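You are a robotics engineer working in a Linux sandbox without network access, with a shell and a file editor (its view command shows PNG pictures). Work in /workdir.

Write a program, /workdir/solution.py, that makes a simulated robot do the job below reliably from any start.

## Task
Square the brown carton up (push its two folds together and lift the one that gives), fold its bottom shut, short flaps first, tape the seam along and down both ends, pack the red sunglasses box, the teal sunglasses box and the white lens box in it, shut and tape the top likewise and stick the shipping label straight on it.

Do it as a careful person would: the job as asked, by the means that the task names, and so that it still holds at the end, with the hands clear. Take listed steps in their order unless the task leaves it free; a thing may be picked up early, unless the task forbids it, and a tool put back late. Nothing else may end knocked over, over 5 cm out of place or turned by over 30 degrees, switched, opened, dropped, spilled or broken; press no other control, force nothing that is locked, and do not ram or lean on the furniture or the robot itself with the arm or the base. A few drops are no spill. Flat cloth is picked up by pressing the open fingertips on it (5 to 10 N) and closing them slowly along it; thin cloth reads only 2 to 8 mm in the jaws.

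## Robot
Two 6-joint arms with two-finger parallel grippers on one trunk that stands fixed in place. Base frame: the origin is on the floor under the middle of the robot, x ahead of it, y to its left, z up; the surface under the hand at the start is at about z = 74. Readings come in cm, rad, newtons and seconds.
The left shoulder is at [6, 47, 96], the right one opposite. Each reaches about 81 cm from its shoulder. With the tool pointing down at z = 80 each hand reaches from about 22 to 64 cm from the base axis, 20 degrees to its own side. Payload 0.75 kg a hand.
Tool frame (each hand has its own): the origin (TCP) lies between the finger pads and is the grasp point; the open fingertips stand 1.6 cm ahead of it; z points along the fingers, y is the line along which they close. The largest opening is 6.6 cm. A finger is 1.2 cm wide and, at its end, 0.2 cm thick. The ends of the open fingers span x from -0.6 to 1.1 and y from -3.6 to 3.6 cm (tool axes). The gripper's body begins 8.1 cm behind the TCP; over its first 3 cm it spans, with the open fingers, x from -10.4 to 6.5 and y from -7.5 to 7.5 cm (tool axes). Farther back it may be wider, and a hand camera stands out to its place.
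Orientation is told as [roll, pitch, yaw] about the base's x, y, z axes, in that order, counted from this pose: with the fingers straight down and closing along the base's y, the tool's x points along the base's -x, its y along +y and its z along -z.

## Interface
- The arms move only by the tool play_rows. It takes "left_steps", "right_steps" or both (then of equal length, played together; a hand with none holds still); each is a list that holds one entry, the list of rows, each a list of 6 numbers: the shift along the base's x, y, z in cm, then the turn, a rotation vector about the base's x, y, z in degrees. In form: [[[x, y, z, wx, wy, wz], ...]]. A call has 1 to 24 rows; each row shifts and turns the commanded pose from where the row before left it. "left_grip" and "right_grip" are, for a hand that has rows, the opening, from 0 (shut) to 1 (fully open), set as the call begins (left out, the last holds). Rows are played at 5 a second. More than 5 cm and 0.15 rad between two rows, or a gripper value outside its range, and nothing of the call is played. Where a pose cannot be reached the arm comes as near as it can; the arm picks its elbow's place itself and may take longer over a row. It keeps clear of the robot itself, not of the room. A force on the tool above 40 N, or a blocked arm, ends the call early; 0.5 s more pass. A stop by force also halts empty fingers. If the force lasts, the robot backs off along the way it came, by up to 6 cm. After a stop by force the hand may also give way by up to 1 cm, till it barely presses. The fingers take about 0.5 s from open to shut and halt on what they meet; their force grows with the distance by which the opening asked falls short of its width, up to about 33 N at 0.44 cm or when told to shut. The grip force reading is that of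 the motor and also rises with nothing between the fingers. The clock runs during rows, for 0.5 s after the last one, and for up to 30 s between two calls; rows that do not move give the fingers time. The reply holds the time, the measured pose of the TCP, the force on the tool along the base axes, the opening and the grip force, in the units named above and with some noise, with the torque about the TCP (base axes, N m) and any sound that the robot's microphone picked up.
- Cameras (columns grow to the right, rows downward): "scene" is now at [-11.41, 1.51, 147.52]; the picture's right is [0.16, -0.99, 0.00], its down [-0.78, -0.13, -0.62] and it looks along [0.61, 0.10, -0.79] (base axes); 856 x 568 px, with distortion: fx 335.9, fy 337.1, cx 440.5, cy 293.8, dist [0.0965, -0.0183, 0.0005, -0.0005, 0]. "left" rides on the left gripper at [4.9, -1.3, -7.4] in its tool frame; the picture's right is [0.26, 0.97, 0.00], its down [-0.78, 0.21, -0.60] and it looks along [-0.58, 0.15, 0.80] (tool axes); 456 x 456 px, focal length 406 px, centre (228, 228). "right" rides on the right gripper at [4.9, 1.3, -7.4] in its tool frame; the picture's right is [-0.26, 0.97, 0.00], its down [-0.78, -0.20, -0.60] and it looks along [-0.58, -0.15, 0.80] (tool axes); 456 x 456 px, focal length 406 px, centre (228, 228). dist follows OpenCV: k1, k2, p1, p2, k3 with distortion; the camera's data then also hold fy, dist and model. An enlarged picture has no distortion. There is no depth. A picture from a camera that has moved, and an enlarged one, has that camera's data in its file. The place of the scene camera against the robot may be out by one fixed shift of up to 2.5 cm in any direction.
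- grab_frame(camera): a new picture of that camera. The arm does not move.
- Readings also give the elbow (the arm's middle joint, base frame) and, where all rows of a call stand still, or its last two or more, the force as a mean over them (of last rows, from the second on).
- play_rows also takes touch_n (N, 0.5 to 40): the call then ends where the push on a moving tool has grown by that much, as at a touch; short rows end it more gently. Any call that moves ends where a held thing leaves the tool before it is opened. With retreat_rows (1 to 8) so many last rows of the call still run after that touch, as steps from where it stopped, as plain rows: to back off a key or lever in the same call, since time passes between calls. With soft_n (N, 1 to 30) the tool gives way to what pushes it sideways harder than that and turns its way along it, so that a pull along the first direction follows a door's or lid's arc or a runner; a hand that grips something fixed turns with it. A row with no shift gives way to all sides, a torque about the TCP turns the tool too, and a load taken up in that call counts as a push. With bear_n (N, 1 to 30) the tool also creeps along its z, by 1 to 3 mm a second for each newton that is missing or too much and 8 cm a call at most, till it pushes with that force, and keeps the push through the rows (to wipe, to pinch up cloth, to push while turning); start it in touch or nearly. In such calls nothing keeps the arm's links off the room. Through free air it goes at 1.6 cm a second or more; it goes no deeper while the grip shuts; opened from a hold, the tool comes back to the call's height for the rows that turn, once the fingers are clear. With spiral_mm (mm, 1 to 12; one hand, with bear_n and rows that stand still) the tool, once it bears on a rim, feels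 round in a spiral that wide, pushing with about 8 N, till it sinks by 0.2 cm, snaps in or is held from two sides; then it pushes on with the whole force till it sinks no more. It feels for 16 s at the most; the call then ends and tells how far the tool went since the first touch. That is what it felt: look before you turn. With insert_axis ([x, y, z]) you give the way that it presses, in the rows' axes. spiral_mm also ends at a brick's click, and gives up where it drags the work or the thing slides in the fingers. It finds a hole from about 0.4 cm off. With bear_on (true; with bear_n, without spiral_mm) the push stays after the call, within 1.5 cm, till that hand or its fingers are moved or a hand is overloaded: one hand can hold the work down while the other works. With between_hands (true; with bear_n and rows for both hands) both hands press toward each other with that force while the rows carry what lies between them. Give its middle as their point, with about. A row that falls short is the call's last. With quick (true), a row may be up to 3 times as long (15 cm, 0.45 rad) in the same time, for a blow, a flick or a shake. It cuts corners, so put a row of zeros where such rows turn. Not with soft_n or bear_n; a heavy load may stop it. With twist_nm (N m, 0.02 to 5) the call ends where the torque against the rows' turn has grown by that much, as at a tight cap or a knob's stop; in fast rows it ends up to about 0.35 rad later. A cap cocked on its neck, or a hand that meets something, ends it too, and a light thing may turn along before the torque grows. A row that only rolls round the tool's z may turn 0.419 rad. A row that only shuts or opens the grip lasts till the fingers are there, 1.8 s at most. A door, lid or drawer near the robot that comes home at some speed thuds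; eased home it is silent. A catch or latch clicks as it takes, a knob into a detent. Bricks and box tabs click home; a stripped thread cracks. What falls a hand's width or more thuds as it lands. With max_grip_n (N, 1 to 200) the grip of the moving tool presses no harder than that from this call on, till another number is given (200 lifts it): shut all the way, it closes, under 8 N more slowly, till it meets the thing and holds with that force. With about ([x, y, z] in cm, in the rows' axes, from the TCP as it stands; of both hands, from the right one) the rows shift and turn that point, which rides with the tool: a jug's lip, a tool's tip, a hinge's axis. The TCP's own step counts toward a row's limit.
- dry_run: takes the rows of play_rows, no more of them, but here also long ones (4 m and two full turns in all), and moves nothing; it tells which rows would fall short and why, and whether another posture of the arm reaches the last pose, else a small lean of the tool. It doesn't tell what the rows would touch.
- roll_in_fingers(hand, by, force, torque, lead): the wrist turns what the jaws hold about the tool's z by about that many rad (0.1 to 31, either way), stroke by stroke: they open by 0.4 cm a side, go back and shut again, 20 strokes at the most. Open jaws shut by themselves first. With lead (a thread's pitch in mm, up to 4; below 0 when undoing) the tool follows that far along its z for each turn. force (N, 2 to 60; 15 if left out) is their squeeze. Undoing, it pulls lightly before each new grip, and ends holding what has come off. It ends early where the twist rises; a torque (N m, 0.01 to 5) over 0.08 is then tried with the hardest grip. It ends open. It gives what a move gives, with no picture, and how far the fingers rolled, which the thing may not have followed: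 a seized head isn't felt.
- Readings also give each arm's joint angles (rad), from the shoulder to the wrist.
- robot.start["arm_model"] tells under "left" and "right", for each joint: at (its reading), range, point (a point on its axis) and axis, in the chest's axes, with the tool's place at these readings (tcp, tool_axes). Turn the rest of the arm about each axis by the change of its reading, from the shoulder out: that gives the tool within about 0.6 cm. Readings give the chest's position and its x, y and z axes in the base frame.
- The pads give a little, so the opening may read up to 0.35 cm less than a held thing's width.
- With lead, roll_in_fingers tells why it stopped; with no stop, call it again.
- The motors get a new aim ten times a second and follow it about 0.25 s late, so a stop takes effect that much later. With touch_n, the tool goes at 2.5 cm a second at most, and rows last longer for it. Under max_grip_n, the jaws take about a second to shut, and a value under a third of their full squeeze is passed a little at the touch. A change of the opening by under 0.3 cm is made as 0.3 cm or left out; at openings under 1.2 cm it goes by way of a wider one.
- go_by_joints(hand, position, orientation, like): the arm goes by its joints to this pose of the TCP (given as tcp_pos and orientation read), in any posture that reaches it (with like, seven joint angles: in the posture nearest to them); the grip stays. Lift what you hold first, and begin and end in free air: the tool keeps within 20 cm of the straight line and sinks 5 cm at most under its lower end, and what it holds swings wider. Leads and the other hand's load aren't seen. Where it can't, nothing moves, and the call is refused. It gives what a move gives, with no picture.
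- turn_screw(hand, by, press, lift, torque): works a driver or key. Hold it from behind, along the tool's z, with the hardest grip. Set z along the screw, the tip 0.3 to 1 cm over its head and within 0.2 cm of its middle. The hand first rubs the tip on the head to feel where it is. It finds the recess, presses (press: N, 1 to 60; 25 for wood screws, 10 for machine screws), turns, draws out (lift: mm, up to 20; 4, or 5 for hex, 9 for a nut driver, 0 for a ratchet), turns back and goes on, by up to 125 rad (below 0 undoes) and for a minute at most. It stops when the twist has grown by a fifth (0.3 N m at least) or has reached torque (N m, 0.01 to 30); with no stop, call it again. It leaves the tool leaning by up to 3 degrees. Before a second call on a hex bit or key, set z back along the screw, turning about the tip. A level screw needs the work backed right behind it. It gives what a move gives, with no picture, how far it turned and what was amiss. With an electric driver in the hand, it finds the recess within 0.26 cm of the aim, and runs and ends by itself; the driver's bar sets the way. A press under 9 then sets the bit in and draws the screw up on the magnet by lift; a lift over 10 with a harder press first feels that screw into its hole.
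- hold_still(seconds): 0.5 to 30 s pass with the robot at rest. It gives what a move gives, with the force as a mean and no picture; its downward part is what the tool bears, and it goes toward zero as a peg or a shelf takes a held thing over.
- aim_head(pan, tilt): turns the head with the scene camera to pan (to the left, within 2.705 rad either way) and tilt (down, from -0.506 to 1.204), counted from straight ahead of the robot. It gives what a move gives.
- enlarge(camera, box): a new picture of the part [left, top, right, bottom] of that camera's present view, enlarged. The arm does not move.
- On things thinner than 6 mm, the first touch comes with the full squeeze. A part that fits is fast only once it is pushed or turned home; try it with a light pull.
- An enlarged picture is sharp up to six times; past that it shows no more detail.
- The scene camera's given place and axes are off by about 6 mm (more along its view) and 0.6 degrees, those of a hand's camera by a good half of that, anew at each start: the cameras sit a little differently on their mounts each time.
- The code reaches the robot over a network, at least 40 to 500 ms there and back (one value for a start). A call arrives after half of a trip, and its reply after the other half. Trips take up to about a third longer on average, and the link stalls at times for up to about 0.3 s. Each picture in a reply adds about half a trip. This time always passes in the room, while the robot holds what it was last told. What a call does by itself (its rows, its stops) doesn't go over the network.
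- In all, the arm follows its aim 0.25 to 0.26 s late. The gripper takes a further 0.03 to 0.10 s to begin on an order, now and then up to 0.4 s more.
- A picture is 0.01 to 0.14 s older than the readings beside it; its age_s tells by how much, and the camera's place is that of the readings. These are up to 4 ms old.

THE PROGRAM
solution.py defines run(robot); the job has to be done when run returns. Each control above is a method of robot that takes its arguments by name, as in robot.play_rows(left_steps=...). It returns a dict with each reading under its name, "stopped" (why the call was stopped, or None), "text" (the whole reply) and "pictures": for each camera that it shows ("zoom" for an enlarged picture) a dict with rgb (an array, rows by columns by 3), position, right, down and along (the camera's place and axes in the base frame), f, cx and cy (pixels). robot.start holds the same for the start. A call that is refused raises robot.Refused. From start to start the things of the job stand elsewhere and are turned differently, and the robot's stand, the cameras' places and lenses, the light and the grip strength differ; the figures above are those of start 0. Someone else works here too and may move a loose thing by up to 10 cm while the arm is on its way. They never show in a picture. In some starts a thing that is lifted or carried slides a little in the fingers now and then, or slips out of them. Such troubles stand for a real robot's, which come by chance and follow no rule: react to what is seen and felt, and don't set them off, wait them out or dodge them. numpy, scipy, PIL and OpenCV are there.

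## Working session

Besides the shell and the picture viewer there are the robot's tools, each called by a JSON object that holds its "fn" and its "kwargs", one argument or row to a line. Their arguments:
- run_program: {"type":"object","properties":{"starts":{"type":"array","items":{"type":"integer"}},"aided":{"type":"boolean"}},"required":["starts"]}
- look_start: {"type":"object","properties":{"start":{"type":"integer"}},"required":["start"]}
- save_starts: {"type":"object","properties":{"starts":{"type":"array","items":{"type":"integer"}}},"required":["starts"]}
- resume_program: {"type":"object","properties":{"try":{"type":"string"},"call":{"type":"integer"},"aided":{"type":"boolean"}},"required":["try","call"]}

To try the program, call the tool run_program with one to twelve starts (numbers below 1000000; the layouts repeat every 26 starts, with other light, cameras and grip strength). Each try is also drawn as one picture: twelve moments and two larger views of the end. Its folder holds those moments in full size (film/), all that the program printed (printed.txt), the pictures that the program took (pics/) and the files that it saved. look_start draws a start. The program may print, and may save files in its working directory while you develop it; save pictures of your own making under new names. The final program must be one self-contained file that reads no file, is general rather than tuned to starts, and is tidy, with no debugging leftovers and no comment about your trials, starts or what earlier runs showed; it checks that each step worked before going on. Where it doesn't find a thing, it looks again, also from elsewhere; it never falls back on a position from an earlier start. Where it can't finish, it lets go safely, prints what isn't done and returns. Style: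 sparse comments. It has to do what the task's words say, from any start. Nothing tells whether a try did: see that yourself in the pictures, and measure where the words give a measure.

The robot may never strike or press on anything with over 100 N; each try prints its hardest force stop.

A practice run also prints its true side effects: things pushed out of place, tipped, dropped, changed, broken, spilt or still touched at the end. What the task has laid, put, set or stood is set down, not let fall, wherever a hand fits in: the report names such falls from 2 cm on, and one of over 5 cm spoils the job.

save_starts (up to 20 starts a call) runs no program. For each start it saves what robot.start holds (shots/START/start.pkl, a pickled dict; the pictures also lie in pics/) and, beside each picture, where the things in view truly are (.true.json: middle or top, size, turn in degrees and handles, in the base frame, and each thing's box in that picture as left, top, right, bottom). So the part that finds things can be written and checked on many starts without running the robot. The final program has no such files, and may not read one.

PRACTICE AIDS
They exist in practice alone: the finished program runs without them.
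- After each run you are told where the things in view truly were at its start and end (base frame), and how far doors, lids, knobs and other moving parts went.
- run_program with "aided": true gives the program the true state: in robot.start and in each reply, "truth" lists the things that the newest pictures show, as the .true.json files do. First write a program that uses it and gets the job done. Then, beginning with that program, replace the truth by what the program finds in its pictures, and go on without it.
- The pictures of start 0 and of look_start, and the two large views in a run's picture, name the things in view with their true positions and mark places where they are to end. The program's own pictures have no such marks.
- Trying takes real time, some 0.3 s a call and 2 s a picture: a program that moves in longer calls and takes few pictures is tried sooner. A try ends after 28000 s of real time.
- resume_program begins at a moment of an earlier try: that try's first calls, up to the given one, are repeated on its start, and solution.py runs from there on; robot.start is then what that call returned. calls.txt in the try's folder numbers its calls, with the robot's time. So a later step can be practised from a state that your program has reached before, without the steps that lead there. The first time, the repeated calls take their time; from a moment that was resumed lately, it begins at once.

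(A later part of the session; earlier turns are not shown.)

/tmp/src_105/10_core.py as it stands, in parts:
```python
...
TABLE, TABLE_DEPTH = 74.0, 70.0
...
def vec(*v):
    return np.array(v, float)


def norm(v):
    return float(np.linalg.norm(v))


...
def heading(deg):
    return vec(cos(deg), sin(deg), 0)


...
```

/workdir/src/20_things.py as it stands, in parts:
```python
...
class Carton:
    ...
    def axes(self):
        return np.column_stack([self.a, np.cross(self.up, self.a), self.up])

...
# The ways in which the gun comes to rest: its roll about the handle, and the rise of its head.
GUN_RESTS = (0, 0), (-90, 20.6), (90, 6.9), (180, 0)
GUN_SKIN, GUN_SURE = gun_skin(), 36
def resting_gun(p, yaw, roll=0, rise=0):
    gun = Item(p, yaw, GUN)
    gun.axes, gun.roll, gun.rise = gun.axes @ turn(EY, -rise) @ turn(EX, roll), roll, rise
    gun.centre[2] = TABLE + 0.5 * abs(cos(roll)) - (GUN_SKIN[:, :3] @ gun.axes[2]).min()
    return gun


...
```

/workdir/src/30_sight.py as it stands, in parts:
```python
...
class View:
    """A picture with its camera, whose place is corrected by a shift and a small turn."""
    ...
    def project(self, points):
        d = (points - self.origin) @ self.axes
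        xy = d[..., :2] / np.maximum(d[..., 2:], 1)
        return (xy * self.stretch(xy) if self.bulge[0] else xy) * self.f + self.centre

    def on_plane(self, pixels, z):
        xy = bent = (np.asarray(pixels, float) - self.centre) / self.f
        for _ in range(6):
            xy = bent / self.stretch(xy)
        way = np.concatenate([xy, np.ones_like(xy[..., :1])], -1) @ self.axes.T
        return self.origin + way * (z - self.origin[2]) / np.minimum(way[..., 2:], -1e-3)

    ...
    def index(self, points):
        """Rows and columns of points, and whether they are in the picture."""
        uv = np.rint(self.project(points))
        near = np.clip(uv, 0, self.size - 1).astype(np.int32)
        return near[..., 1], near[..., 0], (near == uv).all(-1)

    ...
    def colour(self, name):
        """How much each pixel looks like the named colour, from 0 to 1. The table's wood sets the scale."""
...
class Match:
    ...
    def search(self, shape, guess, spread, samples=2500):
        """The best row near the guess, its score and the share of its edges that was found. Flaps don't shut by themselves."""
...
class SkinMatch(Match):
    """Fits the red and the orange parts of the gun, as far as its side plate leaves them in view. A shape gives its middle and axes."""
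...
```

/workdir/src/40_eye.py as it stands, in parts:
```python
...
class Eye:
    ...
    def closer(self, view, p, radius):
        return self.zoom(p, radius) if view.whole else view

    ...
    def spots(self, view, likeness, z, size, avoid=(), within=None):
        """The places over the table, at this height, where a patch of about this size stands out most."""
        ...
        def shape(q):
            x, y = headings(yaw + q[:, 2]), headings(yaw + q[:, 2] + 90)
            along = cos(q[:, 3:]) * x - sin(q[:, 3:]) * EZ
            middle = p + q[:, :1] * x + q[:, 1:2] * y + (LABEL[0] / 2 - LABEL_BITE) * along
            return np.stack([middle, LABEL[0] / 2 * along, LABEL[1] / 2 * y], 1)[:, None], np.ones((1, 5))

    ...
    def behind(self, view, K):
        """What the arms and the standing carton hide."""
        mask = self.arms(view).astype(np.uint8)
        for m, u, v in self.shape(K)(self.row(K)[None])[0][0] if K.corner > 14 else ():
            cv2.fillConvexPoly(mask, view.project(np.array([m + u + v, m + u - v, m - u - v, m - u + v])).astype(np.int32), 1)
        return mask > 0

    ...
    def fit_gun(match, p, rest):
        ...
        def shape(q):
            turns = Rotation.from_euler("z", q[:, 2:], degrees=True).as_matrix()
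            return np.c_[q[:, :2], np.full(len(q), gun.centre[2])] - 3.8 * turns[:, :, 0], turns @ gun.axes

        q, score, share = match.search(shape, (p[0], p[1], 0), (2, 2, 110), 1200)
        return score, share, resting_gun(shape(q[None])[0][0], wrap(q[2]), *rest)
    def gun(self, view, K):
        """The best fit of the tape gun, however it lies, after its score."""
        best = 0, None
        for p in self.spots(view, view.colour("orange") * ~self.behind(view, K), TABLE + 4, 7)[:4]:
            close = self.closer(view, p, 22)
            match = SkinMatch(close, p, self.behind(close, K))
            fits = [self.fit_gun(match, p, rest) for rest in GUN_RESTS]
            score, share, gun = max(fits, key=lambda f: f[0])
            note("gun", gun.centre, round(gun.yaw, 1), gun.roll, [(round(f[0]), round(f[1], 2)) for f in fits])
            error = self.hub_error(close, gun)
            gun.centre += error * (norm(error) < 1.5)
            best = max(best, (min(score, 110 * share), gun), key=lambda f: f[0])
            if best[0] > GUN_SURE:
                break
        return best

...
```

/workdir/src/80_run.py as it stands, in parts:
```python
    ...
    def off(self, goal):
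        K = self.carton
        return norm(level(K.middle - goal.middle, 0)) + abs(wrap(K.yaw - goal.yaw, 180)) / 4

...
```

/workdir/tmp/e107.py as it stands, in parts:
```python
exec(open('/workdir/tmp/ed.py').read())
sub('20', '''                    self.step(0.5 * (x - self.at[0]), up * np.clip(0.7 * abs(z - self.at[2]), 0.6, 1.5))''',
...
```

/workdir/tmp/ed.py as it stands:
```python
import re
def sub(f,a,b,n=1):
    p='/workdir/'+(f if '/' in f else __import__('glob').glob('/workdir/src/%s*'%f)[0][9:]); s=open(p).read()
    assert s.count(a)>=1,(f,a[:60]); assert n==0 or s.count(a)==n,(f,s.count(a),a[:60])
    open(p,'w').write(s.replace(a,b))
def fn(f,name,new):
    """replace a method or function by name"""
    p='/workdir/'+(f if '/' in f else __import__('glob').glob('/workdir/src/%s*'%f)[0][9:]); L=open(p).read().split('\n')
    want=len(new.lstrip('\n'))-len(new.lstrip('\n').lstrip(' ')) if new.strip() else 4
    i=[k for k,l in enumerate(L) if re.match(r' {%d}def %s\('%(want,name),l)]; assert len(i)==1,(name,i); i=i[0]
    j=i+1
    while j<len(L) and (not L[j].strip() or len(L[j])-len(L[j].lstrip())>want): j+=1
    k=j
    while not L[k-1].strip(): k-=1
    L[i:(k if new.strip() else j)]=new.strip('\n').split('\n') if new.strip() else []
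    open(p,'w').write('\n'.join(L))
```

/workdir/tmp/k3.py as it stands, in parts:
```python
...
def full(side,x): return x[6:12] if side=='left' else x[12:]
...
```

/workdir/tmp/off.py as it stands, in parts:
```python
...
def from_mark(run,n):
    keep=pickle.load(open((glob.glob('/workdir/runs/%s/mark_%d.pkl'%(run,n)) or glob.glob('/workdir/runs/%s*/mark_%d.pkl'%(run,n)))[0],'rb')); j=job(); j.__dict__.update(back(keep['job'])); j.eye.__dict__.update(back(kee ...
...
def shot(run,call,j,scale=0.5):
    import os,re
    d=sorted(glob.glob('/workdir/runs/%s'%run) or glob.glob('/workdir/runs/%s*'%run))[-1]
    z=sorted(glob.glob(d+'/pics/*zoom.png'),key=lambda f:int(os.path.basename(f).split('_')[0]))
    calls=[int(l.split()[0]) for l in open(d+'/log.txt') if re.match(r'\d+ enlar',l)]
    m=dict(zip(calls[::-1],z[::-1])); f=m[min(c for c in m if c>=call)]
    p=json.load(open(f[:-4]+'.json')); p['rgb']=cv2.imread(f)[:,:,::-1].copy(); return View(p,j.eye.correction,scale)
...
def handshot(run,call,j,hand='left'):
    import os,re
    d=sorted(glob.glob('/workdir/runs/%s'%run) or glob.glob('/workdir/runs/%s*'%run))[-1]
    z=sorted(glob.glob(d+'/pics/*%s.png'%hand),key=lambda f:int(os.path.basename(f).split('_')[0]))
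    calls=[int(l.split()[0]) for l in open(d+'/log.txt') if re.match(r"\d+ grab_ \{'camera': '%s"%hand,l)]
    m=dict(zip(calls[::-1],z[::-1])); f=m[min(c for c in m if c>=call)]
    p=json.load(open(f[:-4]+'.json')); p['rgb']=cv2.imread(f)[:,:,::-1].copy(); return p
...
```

```bash
cd /workdir && sed -n '/^class View/,/^class SkinMatch/p' src/30_sight.py; sed -n '/    def spots/,/^$/p;/    def closer/,/^$/p;/    def hub_error/,/^$/p;/    def zoom/,/^$/p' src/40_eye.py
```

```text
class View:
    """A picture with its camera, whose place is corrected by a shift and a small turn."""

    def __init__(self, picture, correction=np.zeros(6), scale=1.0):
        self.rgb = cv2.resize(picture["rgb"], None, fx=scale, fy=scale, interpolation=cv2.INTER_AREA).astype(np.float32)
        self.origin = vec(*picture["position"]) + correction[:3]
        self.axes = spin(correction[3:]) @ np.column_stack([picture[k] for k in ("right", "down", "along")])
        self.f = scale * vec(picture["f"], picture.get("fy", picture["f"]))
        self.centre = scale * (vec(picture["cx"], picture["cy"]) + 0.5) - 0.5
        self.bulge = picture.get("dist", (0, 0))[:2]
        self.size, self.whole = vec(*self.rgb.shape[1::-1]), "dist" in picture

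    def stretch(self, xy):
        q = np.minimum((xy ** 2).sum(-1, keepdims=True), 3)
        return 1 + q * (self.bulge[0] + q * self.bulge[1])

    def project(self, points):
        d = (points - self.origin) @ self.axes
        xy = d[..., :2] / np.maximum(d[..., 2:], 1)
        return (xy * self.stretch(xy) if self.bulge[0] else xy) * self.f + self.centre

    def on_plane(self, pixels, z):
        xy = bent = (np.asarray(pixels, float) - self.centre) / self.f
        for _ in range(6):
            xy = bent / self.stretch(xy)
        way = np.concatenate([xy, np.ones_like(xy[..., :1])], -1) @ self.axes.T
        return self.origin + way * (z - self.origin[2]) / np.minimum(way[..., 2:], -1e-3)

    def pixels_per_cm(self, p):
        return self.f[0] / max(1.0, (p - self.origin) @ self.axes[:, 2])

    def index(self, points):
        """Rows and columns of points, and whether they are in the picture."""
        uv = np.rint(self.project(points))
        near = np.clip(uv, 0, self.size - 1).astype(np.int32)
        return near[..., 1], near[..., 0], (near == uv).all(-1)

    def at(self, image, points):
        rows, columns, inside = self.index(points)
        return image[rows, columns] * inside

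    def cover(self, balls):
        mask = np.zeros(self.rgb.shape[:2], np.uint8)
        for *p, r in balls:
            if (p - self.origin) @ self.axes[:, 2] > 8:
                cv2.circle(mask, tuple(int(c) for c in self.project(vec(*p))), int((r + 0.7) * self.pixels_per_cm(vec(*p))), 1, -1)
        return mask > 0

    def colour(self, name):
        """How much each pixel looks like the named colour, from 0 to 1. The table's wood sets the scale."""
        r, g, b = np.log(blur(self.rgb, 0.7) + 4).transpose(2, 0, 1)
        x, y = r - g, g - b
        wooden = ramp(x, -0.05, 0.03) * ramp(x, 0.55, 0.45) * ramp(y, 0.12, 0.2) * ramp(y, 0.75, 0.6)
        light = g - percentile(g, wooden > 0.9, 80)
        table = (wooden > 0.9) & (r < np.log(252)) & (light > -0.4)
        if name == "brown":
            hue = blur(x / np.maximum(x + y, 0.1), 1.5)
            card = wooden * np.maximum(ramp(hue - percentile(hue, table, 25), 0.005, 0.04), ramp(light, -0.3, -0.9))
            return np.maximum(card, 0.7 * self.colour("orange"))
        if name == "white":
            return ramp(x + y - percentile(x + y, table, 60), -0.33, -0.42) * ramp(x, -0.25, -0.12) * ramp(light, -0.3, -0.05)
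        if name == "pale":
            return ramp((x + y) / max(0.2, percentile(x + y, table, 60)), 0.55, 0.35) * ramp(light, -0.1, 0.1)
        if name == "reddish":
            return ramp(x - np.maximum(y, 0), 0, 0.2) * ramp(x, 0.4, 0.6)
        return {"red": ramp(x - np.maximum(y, 0), 0.25, 0.45), "teal": ramp(x, -0.1, -0.3) * ramp(y, -0.3, -0.2),
                "orange": ramp(y, 0.62, 0.85) * ramp(x - y, 0.1, -0.1),
                "black": ramp(light, -0.5, -0.9) * ramp(np.abs(x) + np.abs(y), 0.75, 0.55)}[name]

    def edges(self, length):
        """For twelve directions, how sharp an edge of this length runs through each pixel."""
        log = np.log(self.rgb + 12)
        layers = blur(np.dstack([log.mean(2), 0.7 * (log[..., 0] - log[..., 2])]), 0.9)
        gx, gy = (cv2.Sobel(layers, cv2.CV_32F, k, 1 - k, scale=1 / 8) for k in (1, 0))
        n = int(length / 2) + 1
        v, u = np.mgrid[-n:n + 1, -n:n + 1]
        steep = []
        for t in range(0, 180, 15):
            line = np.exp(-((u * cos(t) + v * sin(t)) / (0.7 * n)) ** 2 - ((v * cos(t) - u * sin(t)) / 0.7) ** 2)
            across = (gy * cos(t) - gx * sin(t)).astype(np.float32)
            steep.append(np.abs(cv2.filter2D(across, -1, line / line.sum())).max(2))
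        most = np.max(steep, 0) + 1e-6
        return [ramp(g - blur(g, 4), 0.002, 0.016) * ramp(g / most, 0.55, 0.85) for g in steep]


def headings(deg):
    return np.stack([cos(deg), sin(deg), 0 * deg], -1)


def carton_panels(q, height, based, sealed):
    """The carton as rectangles (middle and two half sides) for rows q of x, y, yaw, corner and four flap angles.

    It lies on a long wall if height is None. A rectangle's four edges and its colour get weights; shared edges count once."""
    a, corner, K = headings(q[:, 2]), q[:, 3:4], Carton
    up = headings(q[:, 2] - 90) if height is None else np.tile(EZ, (len(q), 1))
    b = cos(corner) * a + sin(corner) * np.cross(up, a)
    middle = np.c_[q[:, :2], np.full(len(q), height or TABLE + K.BOARD)] + (height is None) * K.WIDE * b
    panels, weights = [], []
    for i, (kind, k) in enumerate(FLAPS):
        short = kind == "short"
        u = k * np.cross(up, b) if short else -k * np.cross(up, a)
        wall, half = middle + k * (K.LONG * a if short else K.WIDE * b) - 0.2 * u, (K.WIDE * b if short else K.LONG * a)
        high, t = K.WALL - short * K.BOARD, q[:, 4 + i:5 + i]
        d = sin(t) * u + cos(t) * up
        panels.append((wall, half, high * up))
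        weights.append((short, short, 0.7, 0 if sealed else 0.7, 1))
        if not sealed:
            panels.append((wall + (high + 0.2 * sin(t)) * up + K.FLAP / 2 * d, half, K.FLAP / 2 * d))
            weights.append((0.7, 0.7, 0, 1.3, 1))
        if not based:
            panels.append((wall - (high + K.FLAP / 2) * up, half, K.FLAP / 2 * up))
            weights.append((short, short, 1, 0, 1))
    if sealed:
        panels.append((middle + (K.WALL + 0.3) * up, (K.LONG + 0.2) * a, (K.WIDE + 0.2) * b))
        weights.append((1.3, 1.3, 1.3, 1.3, 1))
    if based:
        panels.append((middle - (K.WALL + 0.2) * up, K.LONG * a, K.WIDE * b))
        weights.append((0, 0, 0, 0, 1))
    return np.transpose(panels, (2, 0, 1, 3)), np.array(weights, float)


def box_panels(q, size, floor, sides=1):
    """A box or, with no height, a sheet, for rows q of x, y and yaw."""
    middle = np.c_[q[:, :2], np.full(len(q), floor + size[2] / 2)]
    x, y, z = headings(q[:, 2]) * size[0] / 2, headings(q[:, 2] + 90) * size[1] / 2, np.tile(EZ * size[2] / 2, (len(q), 1))
    panels = [(middle + z, x, y)] + [(middle + k * out, along, z) for out, along in ((x, y), (y, x)) for k in (-1, 1) if size[2]]
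    weights = [(1, 1, 1, 1, 1)] + [(0.5, 0.5, 0.7, 0, sides)] * (len(panels) - 1)
    return np.transpose(panels, (2, 0, 1, 3)), np.array(weights, float)


class Match:
    """Fits shapes made of rectangles to the edges and the colour in a view."""
    ALONG = np.linspace(-0.84, 0.84, 6)
    SPOTS = np.vstack([np.c_[np.full(6, k), t] for t in [ALONG] for k in (-1, 1)] + [np.c_[t, np.full(6, k)] for t in [ALONG] for k in (-1, 1)]
                      + [list(product((-0.7, 0, 0.7), repeat=2))])

    def __init__(self, view, near, colour, weight, hidden, before=()):
        middle, _, half = STAND[0]
        self.view, self.cm = view, view.pixels_per_cm(near)
        self.before = np.reshape([(middle + half * EZ, half * EX, half * EY), *before], (1, -1, 3, 3))
        self.open = ~hidden
        self.colour = weight * (2 * view.colour(colour) - 1)
        sharp = view.edges(1.4 * self.cm)
        self.levels = []
        for reach in (1.0, 0.45, 0.14):
            disc = cv2.getStructuringElement(cv2.MORPH_ELLIPSE, (2 * int(0.7 * reach * self.cm) + 1,) * 2)
            self.levels.append(np.array([blur(cv2.dilate(e, disc), 0.6 * reach * self.cm) for e in sharp]))

    def score(self, shape, q, level):
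        """For each row of q: the length of edge that is found, less what is missing, plus the area in the right colour; and the share found."""
        panels, weights = shape(q)
        view, n = self.view, len(q)
        points = panels[:, :, None, 0] + self.SPOTS @ panels[:, :, 1:]
        frames = np.concatenate([panels, np.repeat(self.before, n, 0)], 1) - [view.origin, 0 * EZ, 0 * EZ]
        duals = np.linalg.inv(frames + 1e-4 * np.eye(3)).transpose(0, 2, 3, 1).reshape(n, 3, -1)
        depth, u, v = np.split((points.reshape(n, -1, 3) - view.origin).astype(np.float32) @ duals.astype(np.float32), 3, axis=2)
        behind = ((depth > 1.009) & (np.maximum(np.abs(u), np.abs(v)) < depth)).any(2).reshape(points.shape[:3])
        rows, columns, inside = view.index(points)
        seen = inside & ~behind & self.open[rows, columns]
        sides = (view.project(panels[:, :, :1] + panels[:, :, 1:]) - view.project(panels[:, :, :1] - panels[:, :, 1:])) / self.cm
        area = np.abs(sides[..., 0, 0] * sides[..., 1, 1] - sides[..., 0, 1] * sides[..., 1, 0])
        sides = sides[:, :, [1, 1, 0, 0]]
        lengths = np.linalg.norm(sides, axis=3)
        lengths *= weights[:, :4] * (0.5 + 0.5 * ramp(area / (lengths.max(2) + 1e-6), 0, 0.9))[..., None]
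        bins = np.rint(np.arctan2(sides[..., 1], sides[..., 0]) * 12 / np.pi).astype(int) % 12
        share = np.repeat(lengths / 6, 6, 2) * seen[..., :24]
        found = (self.levels[level][np.repeat(bins, 6, 2), rows[..., :24], columns[..., :24]] * share).sum((1, 2))
        coloured = ((self.colour[rows[..., 24:], columns[..., 24:]] * seen[..., 24:]).mean(2) * area) @ weights[:, 4]
        return found - 0.25 * share.sum((1, 2)) + coloured, found / (share.sum((1, 2)) + 1)

    def search(self, shape, guess, spread, samples=2500):
        """The best row near the guess, its score and the share of its edges that was found. Flaps don't shut by themselves."""
        dice, guess, spread = np.random.default_rng(0), vec(*guess), vec(*spread)
        n, step = len(guess), vec(1, 1, 4, 5, 8, 8, 8, 8)[:len(guess)] * (spread > 0)

        def rate(q, level):
            doubt = np.log1p((((q - guess) / (spread + 1e-9)) ** 2)).sum(1) + np.maximum(q - guess - 12, 0)[:, 4:].sum(1)
            return np.concatenate([self.score(shape, q[i:i + 150], level)[0] for i in range(0, len(q), 150)]) - 1.5 * doubt

        def improve(q, level, size, count):
            trials = q[:, None] + size * step * dice.normal(size=(len(q), count, n)) * (dice.random((len(q), count, n)) < 0.5)
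            trials[:, 0] = q
            return trials[np.arange(len(q)), rate(trials.reshape(-1, n), level).reshape(len(q), -1).argmax(1)]

        def sweep(q, level):
            for i in np.flatnonzero(spread[4:]) + 4:
                trials = np.repeat(q[:, None], 27, 1)
                trials[:, 1:, i] = np.arange(-20, 106, 5)
                q = trials[np.arange(len(q)), rate(trials.reshape(-1, n), level).reshape(len(q), -1).argmax(1)]
            return q

        def best(q, level, count):
            kept = []
            for row in q[np.argsort(-rate(q, level))[:200]]:
                if len(kept) < count and all((np.abs(row - k) > 1.2 * step + 1e-6).any() for k in kept):
                    kept.append(row)
            return np.array(kept)

        q = guess + dice.uniform(-1, 1, (samples, n)) * spread * (np.arange(n) < 4) * np.linspace(0.3, 3, samples)[:, None] ** [1, 1, 0.6, 0.6, 0, 0, 0, 0][:n]
        q = best(q, 0, 8)
        for level, size, count in ((0, 1.2, 8), (0, 0.8, 5), (1, 0.5, 3), (1, 0.35, 2), (2, 0.2, 1), (2, 0.12, 1)):
            for _ in range(3):
                q = improve(q, level, size, 30)
            q = best(sweep(q, level) if size in (1.2, 0.5) else q, level, count)
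        score, share = self.score(shape, q, 2)
        return q[0], score[0], share[0]


def ring(x, y, z, radius, count):
    return [(vec(x, y, z) + radius * heading(t), 3.14 * radius / count * heading(t + 90)) for t in np.linspace(0, 360, count, False)]


class GunMatch(Match):
    """Fits the rims of the roll, its hub and the roller, and the edge of the tape between them. A shape gives the gun's middle and axes."""
    PIECES = np.array(ring(3.8, 1, -2.4, 5.35, 32) + ring(3.8, 1, 2.4, 5.35, 32) + ring(3.8, 1, 2.4, 3.75, 24) + 2 * ring(14.2, -5.1, 2.5, 1.3, 12)
                      + [(p, vec(0.4, -0.8, 0)) for p in np.linspace((9.2, 2.1, 2.4), (12.8, -5.2, 2.4), 8)])
    HUB = np.array(ring(3.8, 1, 2.4, 2.6, 12))[:, 0]

    def score(self, shape, q, level):
        middles, axes = shape(q)
        points, ways = np.einsum("nij,pkj->knpi", axes, self.PIECES)
        points += middles[:, None]
        rows, columns, seen = self.view.index(points)
        seen[:, :32] &= (np.cross(ways[:, :32], axes[:, None, :, 2]) * (self.view.origin - points[:, :32])).sum(2) > 0
        d = self.view.project(points + ways) - self.view.project(points - ways)
        share = np.linalg.norm(self.PIECES[:, 1], axis=1) * 2 * (seen & self.open[rows, columns])
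        found = (self.levels[level][np.rint(np.arctan2(d[..., 1], d[..., 0]) * 12 / np.pi).astype(int) % 12, rows, columns] * share).sum(1)
        rows, columns, _ = self.view.index(middles[:, None] + self.HUB @ axes.transpose(0, 2, 1))
        return 2 * (found - 0.25 * share.sum(1)) + self.colour[rows, columns].sum(1), found / (share.sum(1) + 20)


class SkinMatch(Match):
    def zoom(self, p, radius, scale=0.5):
        whole = View(self.frame, self.correction)
        half = np.minimum(radius * whole.pixels_per_cm(p) * vec(1.4, 1), whole.size / 2)
        middle = np.clip(whole.project(p), half, whole.size - half)
        box = [int(c) for c in np.r_[middle - half, middle + half]]
        return View(self.rig.robot.enlarge(camera="scene", box=box)["pictures"]["zoom"], self.correction, scale)

    def closer(self, view, p, radius):
        return self.zoom(p, radius) if view.whole else view

    def spots(self, view, likeness, z, size, avoid=(), within=None):
        """The places over the table, at this height, where a patch of about this size stands out most."""
        xs, ys = np.arange(self.near - 8, self.near + 48, 0.5), np.arange(self.edge - 124, self.edge + 4, 0.5)
        places = np.stack(np.meshgrid(xs, ys, [z], indexing="ij"), -1)[:, :, 0]
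        seen = view.at(likeness, places).astype(np.float32)
        for box in avoid:
            seen *= distance(places, box) > 0
        if within:
            seen *= distance(places, within) < 0
        peaks = blur(seen, 0.7 * size) - 0.7 * blur(seen, 2.2 * size)
        tops = np.argwhere((peaks == ndimage.maximum_filter(peaks, int(2 * size))) & (peaks > max(0.08, 0.4 * peaks.max())))
        return [places[i, j] for i, j in sorted(tops, key=lambda t: -peaks[tuple(t)])[:8]]

    def hub_error(view, gun):
        """How far the red hub of a gun that lies on its side is seen from where it should be."""
        hub = gun.at(*GUN_PARTS[1][0])
        least, errors = 8 * view.pixels_per_cm(hub) ** 2, []
        red = blobs(opened(view.colour("red") > 0.5, 3), least)
        for ring in blobs(view.colour("orange") > 0.5, least) if not gun.roll else ():
            hull = cv2.convexHull(ring.astype(np.int32))
            errors += [level(view.on_plane(filled(p), TABLE + GUN[2]) - hub, 0) for p in red if cv2.pointPolygonTest(hull, tuple(filled(p)), False) > 0]
        return min(errors, key=norm, default=np.zeros(3))
```

```bash
cd /workdir && python3 - <<'EOF'
exec(open('/workdir/tmp/ed.py').read())
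sub('20', 'GUN_RESTS = (0, 0), (-90, 20.6), (90, 6.9), (180, 0)', 'GUN_RESTS = (0, 0), (-90, 20.6), (-90, -49.8), (90, 6.9), (180, 0)')
sub('40', '''            return np.c_[q[:, :2], np.full(len(q), gun.centre[2])] - 3.8 * turns[:, :, 0], turns @ gun.axes

        q, score, share = match.search(shape, (p[0], p[1], 0), (2, 2, 110), 1200)''', '''            return np.c_[q[:, :2], np.full(len(q), gun.centre[2])] - 3.8 * turns[:, :, 0], turns @ gun.axes

        q, score, share = match.search(shape, (p[0], p[1], 0), (4.5, 4.5, 110), 4000)''')
sub('40', 'close = self.closer(view, p, 22)\n            match = SkinMatch', 'close = self.closer(view, p, 26)\n            match = SkinMatch')
EOF
cat > tmp/g12.py <<'EOF'
exec(open('/workdir/tmp/off.py').read())
import re
for d in sorted(glob.glob('/workdir/runs/106_start*')):
    run=d.split('/')[-1]; log=open(d+'/log.txt').read().splitlines()
    scenes=[int(l.split()[0]) for l in log if re.match(r"\d+ grab_ \{'camera': 'scene",l)]
    for l in open(d+'/notes.txt'):
        if 'SEEN' not in l: continue
        n=int(l.split()[1]); j=from_mark(run,n); c=max(s for s in scenes if s<n)
        v=shot(run,c,j); p=v.on_plane(v.size/2,TABLE+4); m=SkinMatch(v,p,j.eye.behind(v,j.carton)&False); t=time.time()
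        fits=[Eye.fit_gun(m,p,r) for r in GUN_RESTS]; g=max(fits,key=lambda f:f[0])[2]
        print(run[-2:],n,'%.1fs'%(time.time()-t),[(round(f[0]),round(f[1],2)) for f in fits],g.centre,round(g.yaw),g.roll,g.rise,'|',l.split('truth')[1].strip())
EOF
python3 tmp/g12.py
```

```text
25 123 1.2s [(115, 0.75), (26, 0.22), (13, 0.16), (14, 0.12), (47, 0.51)] [ 45.5 -27.4  76.9] 121 0 0 | [44.5, -26.4, 78.2] 120.0 1
25 138 1.2s [(104, 0.66), (23, 0.14), (10, 0.12), (12, 0.09), (51, 0.44)] [ 47.1 -48.8  76.9] 8 0 0 | [47.3, -48.2, 76.9] 8.0 0
25 162 1.2s [(109, 0.71), (25, 0.2), (7, 0.08), (15, 0.14), (45, 0.47)] [ 64.3 -52.7  76.9] 103 0 0 | [64.0, -52.0, 76.9] 101.0 0
25 176 1.2s [(104, 0.66), (24, 0.15), (11, 0.13), (11, 0.09), (50, 0.43)] [ 46.6 -47.8  76.9] 7 0 0 | [46.7, -47.2, 76.9] 8.0 0
26 129 1.2s [(32, 0.21), (27, 0.21), (97, 0.68), (13, 0.11), (17, 0.15)] [ 54.6 -42.3  82.9] 29 -90 -49.8 | [54.6, -42.4, 82.7] 32.0 90
26 144 1.2s [(-13, -0.08), (-25, -0.28), (-14, -0.19), (-16, -0.12), (60, 0.54)] [ 46.  -38.2  76.9] 28 180 0 | [46.1, -38.0, 76.7] 31.0 176
26 162 1.3s [(-34, -0.25), (19, 0.21), (23, 0.24), (-3, -0.03), (-9, -0.1)] [ 46.  -38.5  82.9] -19 -90 -49.8 | [45.4, -38.1, 82.7] -18.0 90
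26 178 1.3s [(-10, -0.06), (19, 0.2), (61, 0.52), (0, -0.0), (3, 0.03)] [ 46.9 -38.3  82.9] 1 -90 -49.8 | [47.0, -38.3, 82.7] 0.0 90
26 196 1.2s [(28, 0.18), (27, 0.21), (89, 0.65), (15, 0.12), (11, 0.12)] [ 48.7 -38.   82.9] 24 -90 -49.8 | [48.7, -38.0, 82.7] 26.0 90
27 122 1.2s [(-1, -0.01), (40, 0.48), (43, 0.52), (48, 0.46), (12, 0.13)] [ 49.5 -63.   78.6] -45 90 6.9 | [38.5, -57.1, 78.9] -22.0 90
27 133 1.2s [(-4, -0.03), (40, 0.48), (43, 0.52), (46, 0.45), (11, 0.12)] [ 49.6 -63.8  78.6] -47 90 6.9 | [38.6, -57.5, 78.9] -24.0 90
27 145 1.2s [(2, 0.02), (55, 0.38), (40, 0.39), (47, 0.37), (-8, -0.08)] [ 29.9 -53.3  78.9] -26 -90 20.6 | [29.8, -53.4, 78.1] -21.0 90
27 158 1.2s [(104, 0.72), (25, 0.17), (11, 0.13), (15, 0.12), (33, 0.32)] [ 47.6 -56.3  76.9] -24 0 0 | [47.6, -56.2, 76.9] -24.0 0
27 171 1.2s [(106, 0.66), (25, 0.15), (8, 0.1), (16, 0.12), (54, 0.45)] [ 45.4 -54.3  76.9] 11 0 0 | [45.6, -54.2, 76.9] 11.0 0
27 192 1.2s [(-2, -0.01), (-16, -0.19), (-10, -0.13), (-11, -0.09), (62, 0.54)] [ 45.8 -52.5  76.9] 58 180 0 | [45.9, -52.6, 76.7] 61.0 176
27 215 1.2s [(28, 0.18), (24, 0.19), (96, 0.7), (19, 0.17), (12, 0.12)] [ 46.4 -47.5  82.9] 17 -90 -49.8 | [46.7, -47.6, 82.7] 17.0 90
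27 226 1.1s [(43, 0.28), (108, 0.72), (35, 0.29), (61, 0.49), (15, 0.15)] [ 34.3 -51.3  78.9] 12 -90 20.6 | [34.8, -51.6, 78.5] 16.0 90
27 240 1.2s [(106, 0.72), (26, 0.17), (10, 0.12), (17, 0.13), (39, 0.36)] [ 46.8 -55.9  76.9] -17 0 0 | [46.8, -55.9, 76.9] -17.0 0
34 117 1.2s [(100, 0.68), (21, 0.13), (4, 0.04), (9, 0.07), (41, 0.37)] [ 46.1 -72.9  76.9] -22 0 0 | [46.0, -73.0, 76.9] -22.0 0
34 129 1.2s [(104, 0.64), (29, 0.17), (4, 0.05), (22, 0.17), (53, 0.45)] [ 46.  -63.3  76.9] 16 0 0 | [46.2, -63.4, 76.9] 16.0 0
34 149 1.3s [(-8, -0.05), (-17, -0.2), (-11, -0.14), (-13, -0.1), (62, 0.53)] [ 44.8 -51.6  76.9] 33 180 0 | [45.0, -51.8, 76.7] 35.0 176
34 163 1.2s [(118, 0.72), (32, 0.2), (4, 0.04), (21, 0.17), (50, 0.44)] [ 46.8 -66.9  76.9] 39 0 0 | [46.7, -67.0, 76.9] 39.0 0
36 119 1.2s [(-30, -0.21), (-23, -0.27), (-12, -0.15), (-23, -0.2), (38, 0.41)] [ 51.9 -51.1  76.9] -30 180 0 | [50.7, -51.3, 76.9] -31.0 180
36 134 1.2s [(121, 0.74), (37, 0.23), (7, 0.09), (29, 0.23), (56, 0.48)] [ 51.6 -57.9  76.9] 31 0 0 | [50.2, -57.8, 76.9] 32.0 0
36 151 1.2s [(-20, -0.12), (-27, -0.3), (-16, -0.21), (-13, -0.11), (49, 0.45)] [ 38.9 -49.   76.9] 71 180 0 | [37.6, -48.9, 76.9] 74.0 176
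36 179 1.2s [(-57, -0.42), (0, -0.01), (-3, -0.04), (-11, -0.12), (-27, -0.3)] [ 52.5 -51.4  78.9] 141 -90 20.6 | [48.7, -50.3, 82.7] -49.0 90
36 194 1.3s [(-20, -0.14), (73, 0.6), (11, 0.13), (14, 0.1), (-1, -0.01)] [ 44.5 -45.9  78.9] -81 -90 20.6 | [42.9, -46.0, 79.2] -79.0 90
36 208 1.2s [(-15, -0.1), (79, 0.64), (6, 0.07), (16, 0.1), (5, 0.05)] [ 44.6 -43.3  78.9] -87 -90 20.6 | [43.1, -43.3, 79.2] -85.0 90
36 220 1.2s [(-14, -0.1), (79, 0.64), (5, 0.06), (15, 0.1), (5, 0.05)] [ 44.5 -43.7  78.9] -88 -90 20.6 | [43.0, -43.7, 79.2] -87.0 90
42 120 1.2s [(26, 0.18), (87, 0.6), (43, 0.33), (48, 0.42), (10, 0.1)] [ 36.2 -69.6  78.9] -9 -90 20.6 | [35.2, -69.4, 78.9] -10.0 90
42 133 1.2s [(98, 0.64), (16, 0.1), (2, 0.02), (7, 0.05), (46, 0.4)] [ 43.5 -67.1  76.9] -12 0 0 | [42.7, -67.1, 76.9] -13.0 0
42 151 1.2s [(80, 0.55), (12, 0.14), (4, 0.05), (-9, -0.07), (33, 0.3)] [ 46.9 -78.8  76.9] -23 0 0 | [47.9, -77.5, 80.9] -18.0 36
42 164 1.2s [(101, 0.63), (26, 0.16), (2, 0.03), (17, 0.14), (54, 0.45)] [ 42.6 -66.3  76.9] 7 0 0 | [41.9, -66.1, 76.9] 7.0 0
```

```bash
cd /workdir && cat > tmp/g13.py <<'EOF'
exec(open('/workdir/tmp/off.py').read())
import re
ims=[]
for run,n,g in (('106_start27',122,resting_gun(vec(38.5,-57.1,0),-22,-90,20.6)),('106_start36',179,resting_gun(vec(49.7,-50.3,0),-49,-90,-49.8)),('106_start26',162,resting_gun(vec(45.4,-38.1,0),-18,-90,-49.8))):
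    log=open('/workdir/runs/'+run+'/log.txt').read().splitlines()
    scenes=[int(l.split()[0]) for l in log if re.match(r"\d+ grab_ \{'camera': 'scene",l)]
    j=from_mark(run,n); c=max(s for s in scenes if s<n); view=shot(run,c,j)
    im=view.rgb.astype(np.uint8).copy()
    for q,t in zip(view.project(g.centre+GUN_SKIN[:,:3]@g.axes.T),GUN_SKIN[:,6]): cv2.circle(im,(int(q[0]),int(q[1])),1,(0,255,0) if t else (0,0,255),-1)
    m=SkinMatch(view,g.centre,np.zeros(im.shape[:2],bool)); print(m.score(lambda q:(g.centre[None],g.axes[None]),np.zeros((1,3)),2))
    ims.append(np.vstack([im,(np.dstack([view.colour('reddish'),view.colour('orange'),0*view.colour('red')])*255).astype(np.uint8)]))
cv2.imwrite('/workdir/tmp/m.png',np.hstack([cv2.resize(i,(480,680)) for i in ims])[:,:,::-1])
EOF
python3 tmp/g13.py
```

```text
(array([60.6]), array([0.5]))
(array([-12.5]), array([-0.2]))
(array([20.2]), array([0.2]))
```

View /workdir/tmp/m.png

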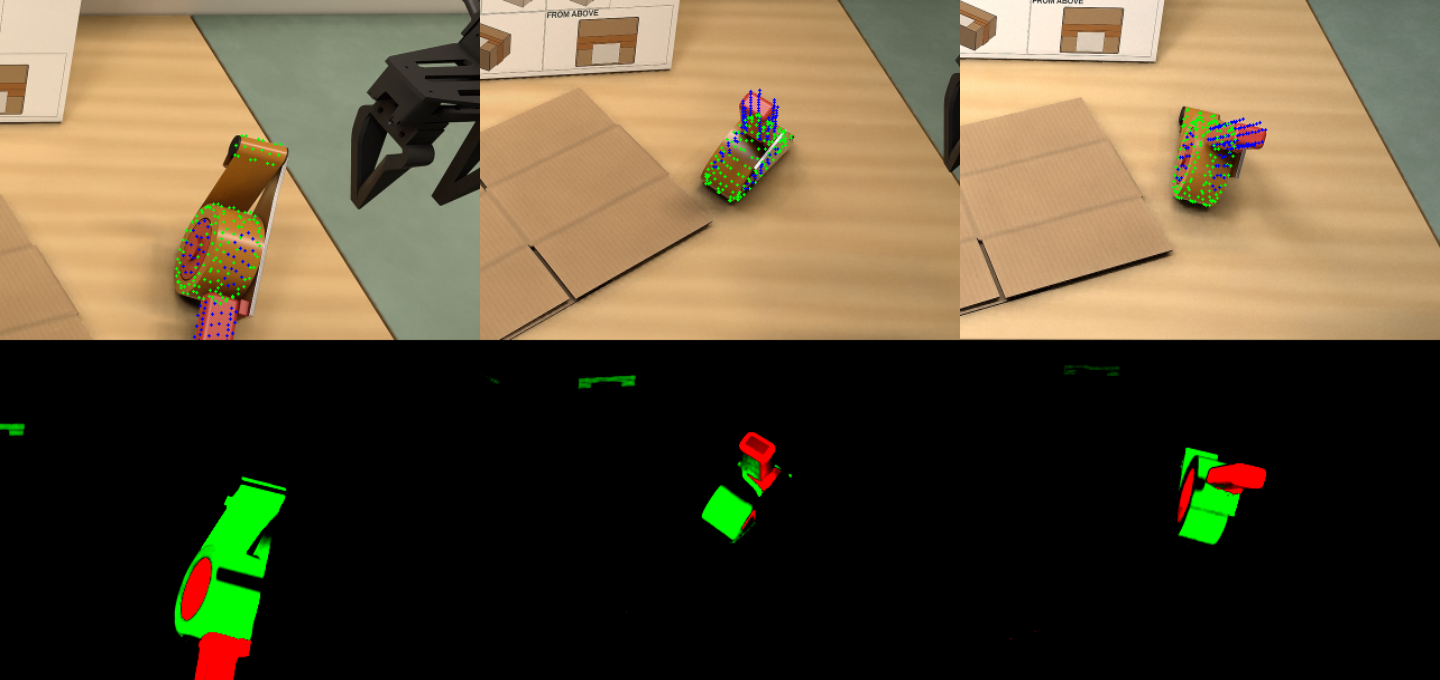

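```bash
cd /workdir && cat > tmp/g14.py <<'EOF'
exec(open('/workdir/tmp/off.py').read())
import re,os
for d in sorted(glob.glob('/workdir/runs/106_start*')):
    run=d.split('/')[-1]; log=open(d+'/log.txt').read().splitlines()
    scenes=[int(l.split()[0]) for l in log if re.match(r"\d+ grab_ \{'camera': 'scene",l)]
    for l in open(d+'/notes.txt'):
        if 'SEEN' not in l: continue
        n=int(l.split()[1]); j=from_mark(run,n); c=max(s for s in scenes if s<n)
        t=l.split('truth')[1].strip(); centre=vec(*eval(t[:t.index(']')+1])); yaw=float(t.split()[-2])
        if t.endswith(' 0') : continue
        v=View(handshot(run,c,j,'scene'),j.eye.correction); roll=v.on_plane(v.project(centre+3.8*heading(yaw)),TABLE+4)
        print(run[-2:],n,t,[[round(norm(p-roll),1) for p in j.eye.spots(v,v.colour('orange'),TABLE+4,s)[:3]] for s in (7,11,14)])
        if run[-2:] in ('26','36') and centre[2]>82:
            for h in [int(x.split()[0]) for x in log if re.match(r"\d+ grab_ \{'camera': 'right",x) and c<int(x.split()[0])<=n][:2]:
                w=View(handshot(run,h,j,'right'))
                for p in j.eye.spots(w,w.colour('orange'),TABLE+4,11)[:1]:
                    m=SkinMatch(w,p,np.zeros(w.rgb.shape[:2],bool)); fits=[Eye.fit_gun(m,p,r) for r in GUN_RESTS]; g=max(fits,key=lambda f:f[0])[2]
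                    print('     hand',h,[(round(f[0]),round(f[1],2)) for f in fits],g.centre,round(g.yaw),g.roll,g.rise)
EOF
python3 tmp/g14.py
```

```text
25 123 [44.5, -26.4, 78.2] 120.0 1 [[4.1], [3.7], [3.0]]
26 129 [54.6, -42.4, 82.7] 32.0 90 [[6.4, 2.1], [2.2], [3.0]]
     hand 129 [(-7, -0.05), (27, 0.24), (20, 0.19), (23, 0.19), (19, 0.2)] [ 52.9 -42.   78.9] 23 -90 20.6
26 144 [46.1, -38.0, 76.7] 31.0 176 [[3.7, 10.2], [3.3], [3.1]]
26 162 [45.4, -38.1, 82.7] -18.0 90 [[7.3], [7.3], [6.6]]
     hand 162 [(5, 0.26), (25, 0.25), (9, 0.41), (17, 0.15), (7, 0.08)] [ 50.1 -39.2  78.9] -38 -90 20.6
26 178 [47.0, -38.3, 82.7] 0.0 90 [[6.2], [5.2], [4.8]]
     hand 176 [(-35, -0.25), (15, 0.13), (0, 0.0), (9, 0.08), (-1, -0.01)] [ 50.8 -37.9  78.9] -7 -90 20.6
26 196 [48.7, -38.0, 82.7] 26.0 90 [[5.5, 4.9], [2.3], [3.0]]
     hand 194 [(-47, -0.36), (-3, -0.02), (-19, -0.17), (-13, -0.11), (-12, -0.14)] [ 52.2 -35.9  78.9] 20 -90 20.6
27 122 [38.5, -57.1, 78.9] -22.0 90 [[16.8, 2.2], [12.9, 1.4], [12.2]]
27 133 [38.6, -57.5, 78.9] -24.0 90 [[17.4, 1.8], [14.2, 1.4], [13.1]]
27 145 [29.8, -53.4, 78.1] -21.0 90 [[2.0, 10.1, 16.1], [11.5, 1.5], [10.1]]
27 192 [45.9, -52.6, 76.7] 61.0 176 [[3.6, 10.4], [3.6], [3.6, 59.1]]
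27 215 [46.7, -47.6, 82.7] 17.0 90 [[5.4, 5.3], [3.0], [3.3]]
27 226 [34.8, -51.6, 78.5] 16.0 90 [[6.3, 3.2], [5.6], [4.9]]
34 149 [45.0, -51.8, 76.7] 35.0 176 [[4.3, 10.7], [3.9], [4.0]]
36 119 [50.7, -51.3, 76.9] -31.0 180 [[3.8, 11.8, 35.1], [2.9, 36.0], [2.5, 39.3]]
36 151 [37.6, -48.9, 76.9] 74.0 176 [[3.0, 8.6, 11.1], [2.6, 20.1], [2.8, 22.8]]
36 179 [48.7, -50.3, 82.7] -49.0 90 [[9.4], [9.4], [9.4, 43.8]]
     hand 169 [(5, 0.26), (13, 0.16), (0, 0.0), (0, 0.0), (5, 0.26)] [ 56.8 -48.   78.9] -58 -90 20.6
     hand 171 [(22, 0.23), (30, 0.63), (13, 0.25), (28, 0.64), (24, 0.63)] [ 58.6 -50.3  78.9] 13 -90 20.6
36 194 [42.9, -46.0, 79.2] -79.0 90 [[18.0, 7.1], [6.4, 16.2], [6.6]]
36 208 [43.1, -43.3, 79.2] -85.0 90 [[5.5, 17.9], [5.6, 16.8], [5.3]]
36 220 [43.0, -43.7, 79.2] -87.0 90 [[5.9, 17.8], [5.3, 17.1], [5.6]]
42 120 [35.2, -69.4, 78.9] -10.0 90 [[9.3, 2.2], [8.5], [5.8]]
42 151 [47.9, -77.5, 80.9] -18.0 36 [[9.6], [9.6], [8.9]]
```

```bash
cd /workdir && cat > tmp/g13.py <<'EOF'
exec(open('/workdir/tmp/off.py').read())
import re
ims=[]
for run,n,h,g in (('106_start26',129,129,resting_gun(vec(54.6,-42.4,0),31,-90,-49.8)),('106_start26',196,194,resting_gun(vec(48.7,-38,0),25,-90,-49.8)),('106_start36',179,169,resting_gun(vec(49.7,-50.3,0),-49,-90,-49.8)),('106_start36',179,171,resting_gun(vec(49.7,-50.3,0),-49,-90,-49.8))):
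    j=from_mark(run,n); view=View(handshot(run,h,j,'right'))
    im=view.rgb.astype(np.uint8).copy()
    for q,t in zip(view.project(g.centre+GUN_SKIN[:,:3]@g.axes.T),GUN_SKIN[:,6]): cv2.circle(im,(int(q[0]),int(q[1])),1,(0,255,0) if t else (0,0,255),-1)
    m=SkinMatch(view,g.centre,np.zeros(im.shape[:2],bool)); print(view.origin,m.score(lambda q:(g.centre[None],g.axes[None]),np.zeros((1,3)),2))
    ims.append(np.vstack([im,(np.dstack([view.colour('reddish'),view.colour('orange'),0*view.colour('red')])*255).astype(np.uint8)]))
cv2.imwrite('/workdir/tmp/m.png',np.hstack([cv2.resize(i,(360,720)) for i in ims])[:,:,::-1])
EOF
python3 tmp/g13.py; sed -n '/    def hand(/,/^$/p;/    def arms/,/^$/p' src/40_eye.py
```

```text
[ 58.8 -44.2 116. ] (array([6.5]), array([0.1]))
[ 53.1 -40.2 116.3] (array([-23.1]), array([-0.2]))
[ 39.7 -56.5 114.3] (array([-50.5]), array([-0.5]))
[ 40.5 -34.8 113.3] (array([-23.]), array([-0.5]))
    def hand(self, side, scale=0.7):
        picture = self.rig.robot.grab_frame(camera=side)["pictures"][side]
        (p, R), (q, S) = self.rig.reading(side), self.rig.pose(side)
        at = vec(*picture["position"])
        return View(picture, np.r_[q + S @ R.T @ (at - p) - at, rotvec(S @ R.T)], scale)

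    def arms(self, view):
        balls = np.vstack([self.rig.balls(side, tips=True) for side in SIDES])
        if view.origin[0] > 0:
            return ndimage.binary_dilation(view.colour("black") > 0.7, iterations=3)
        near = ndimage.binary_dilation(view.cover(balls + [0, 0, 0, 1.5]) & (view.colour("black") > 0.5), iterations=3)
        return view.cover(balls - [0, 0, 0, 1]) | near
```

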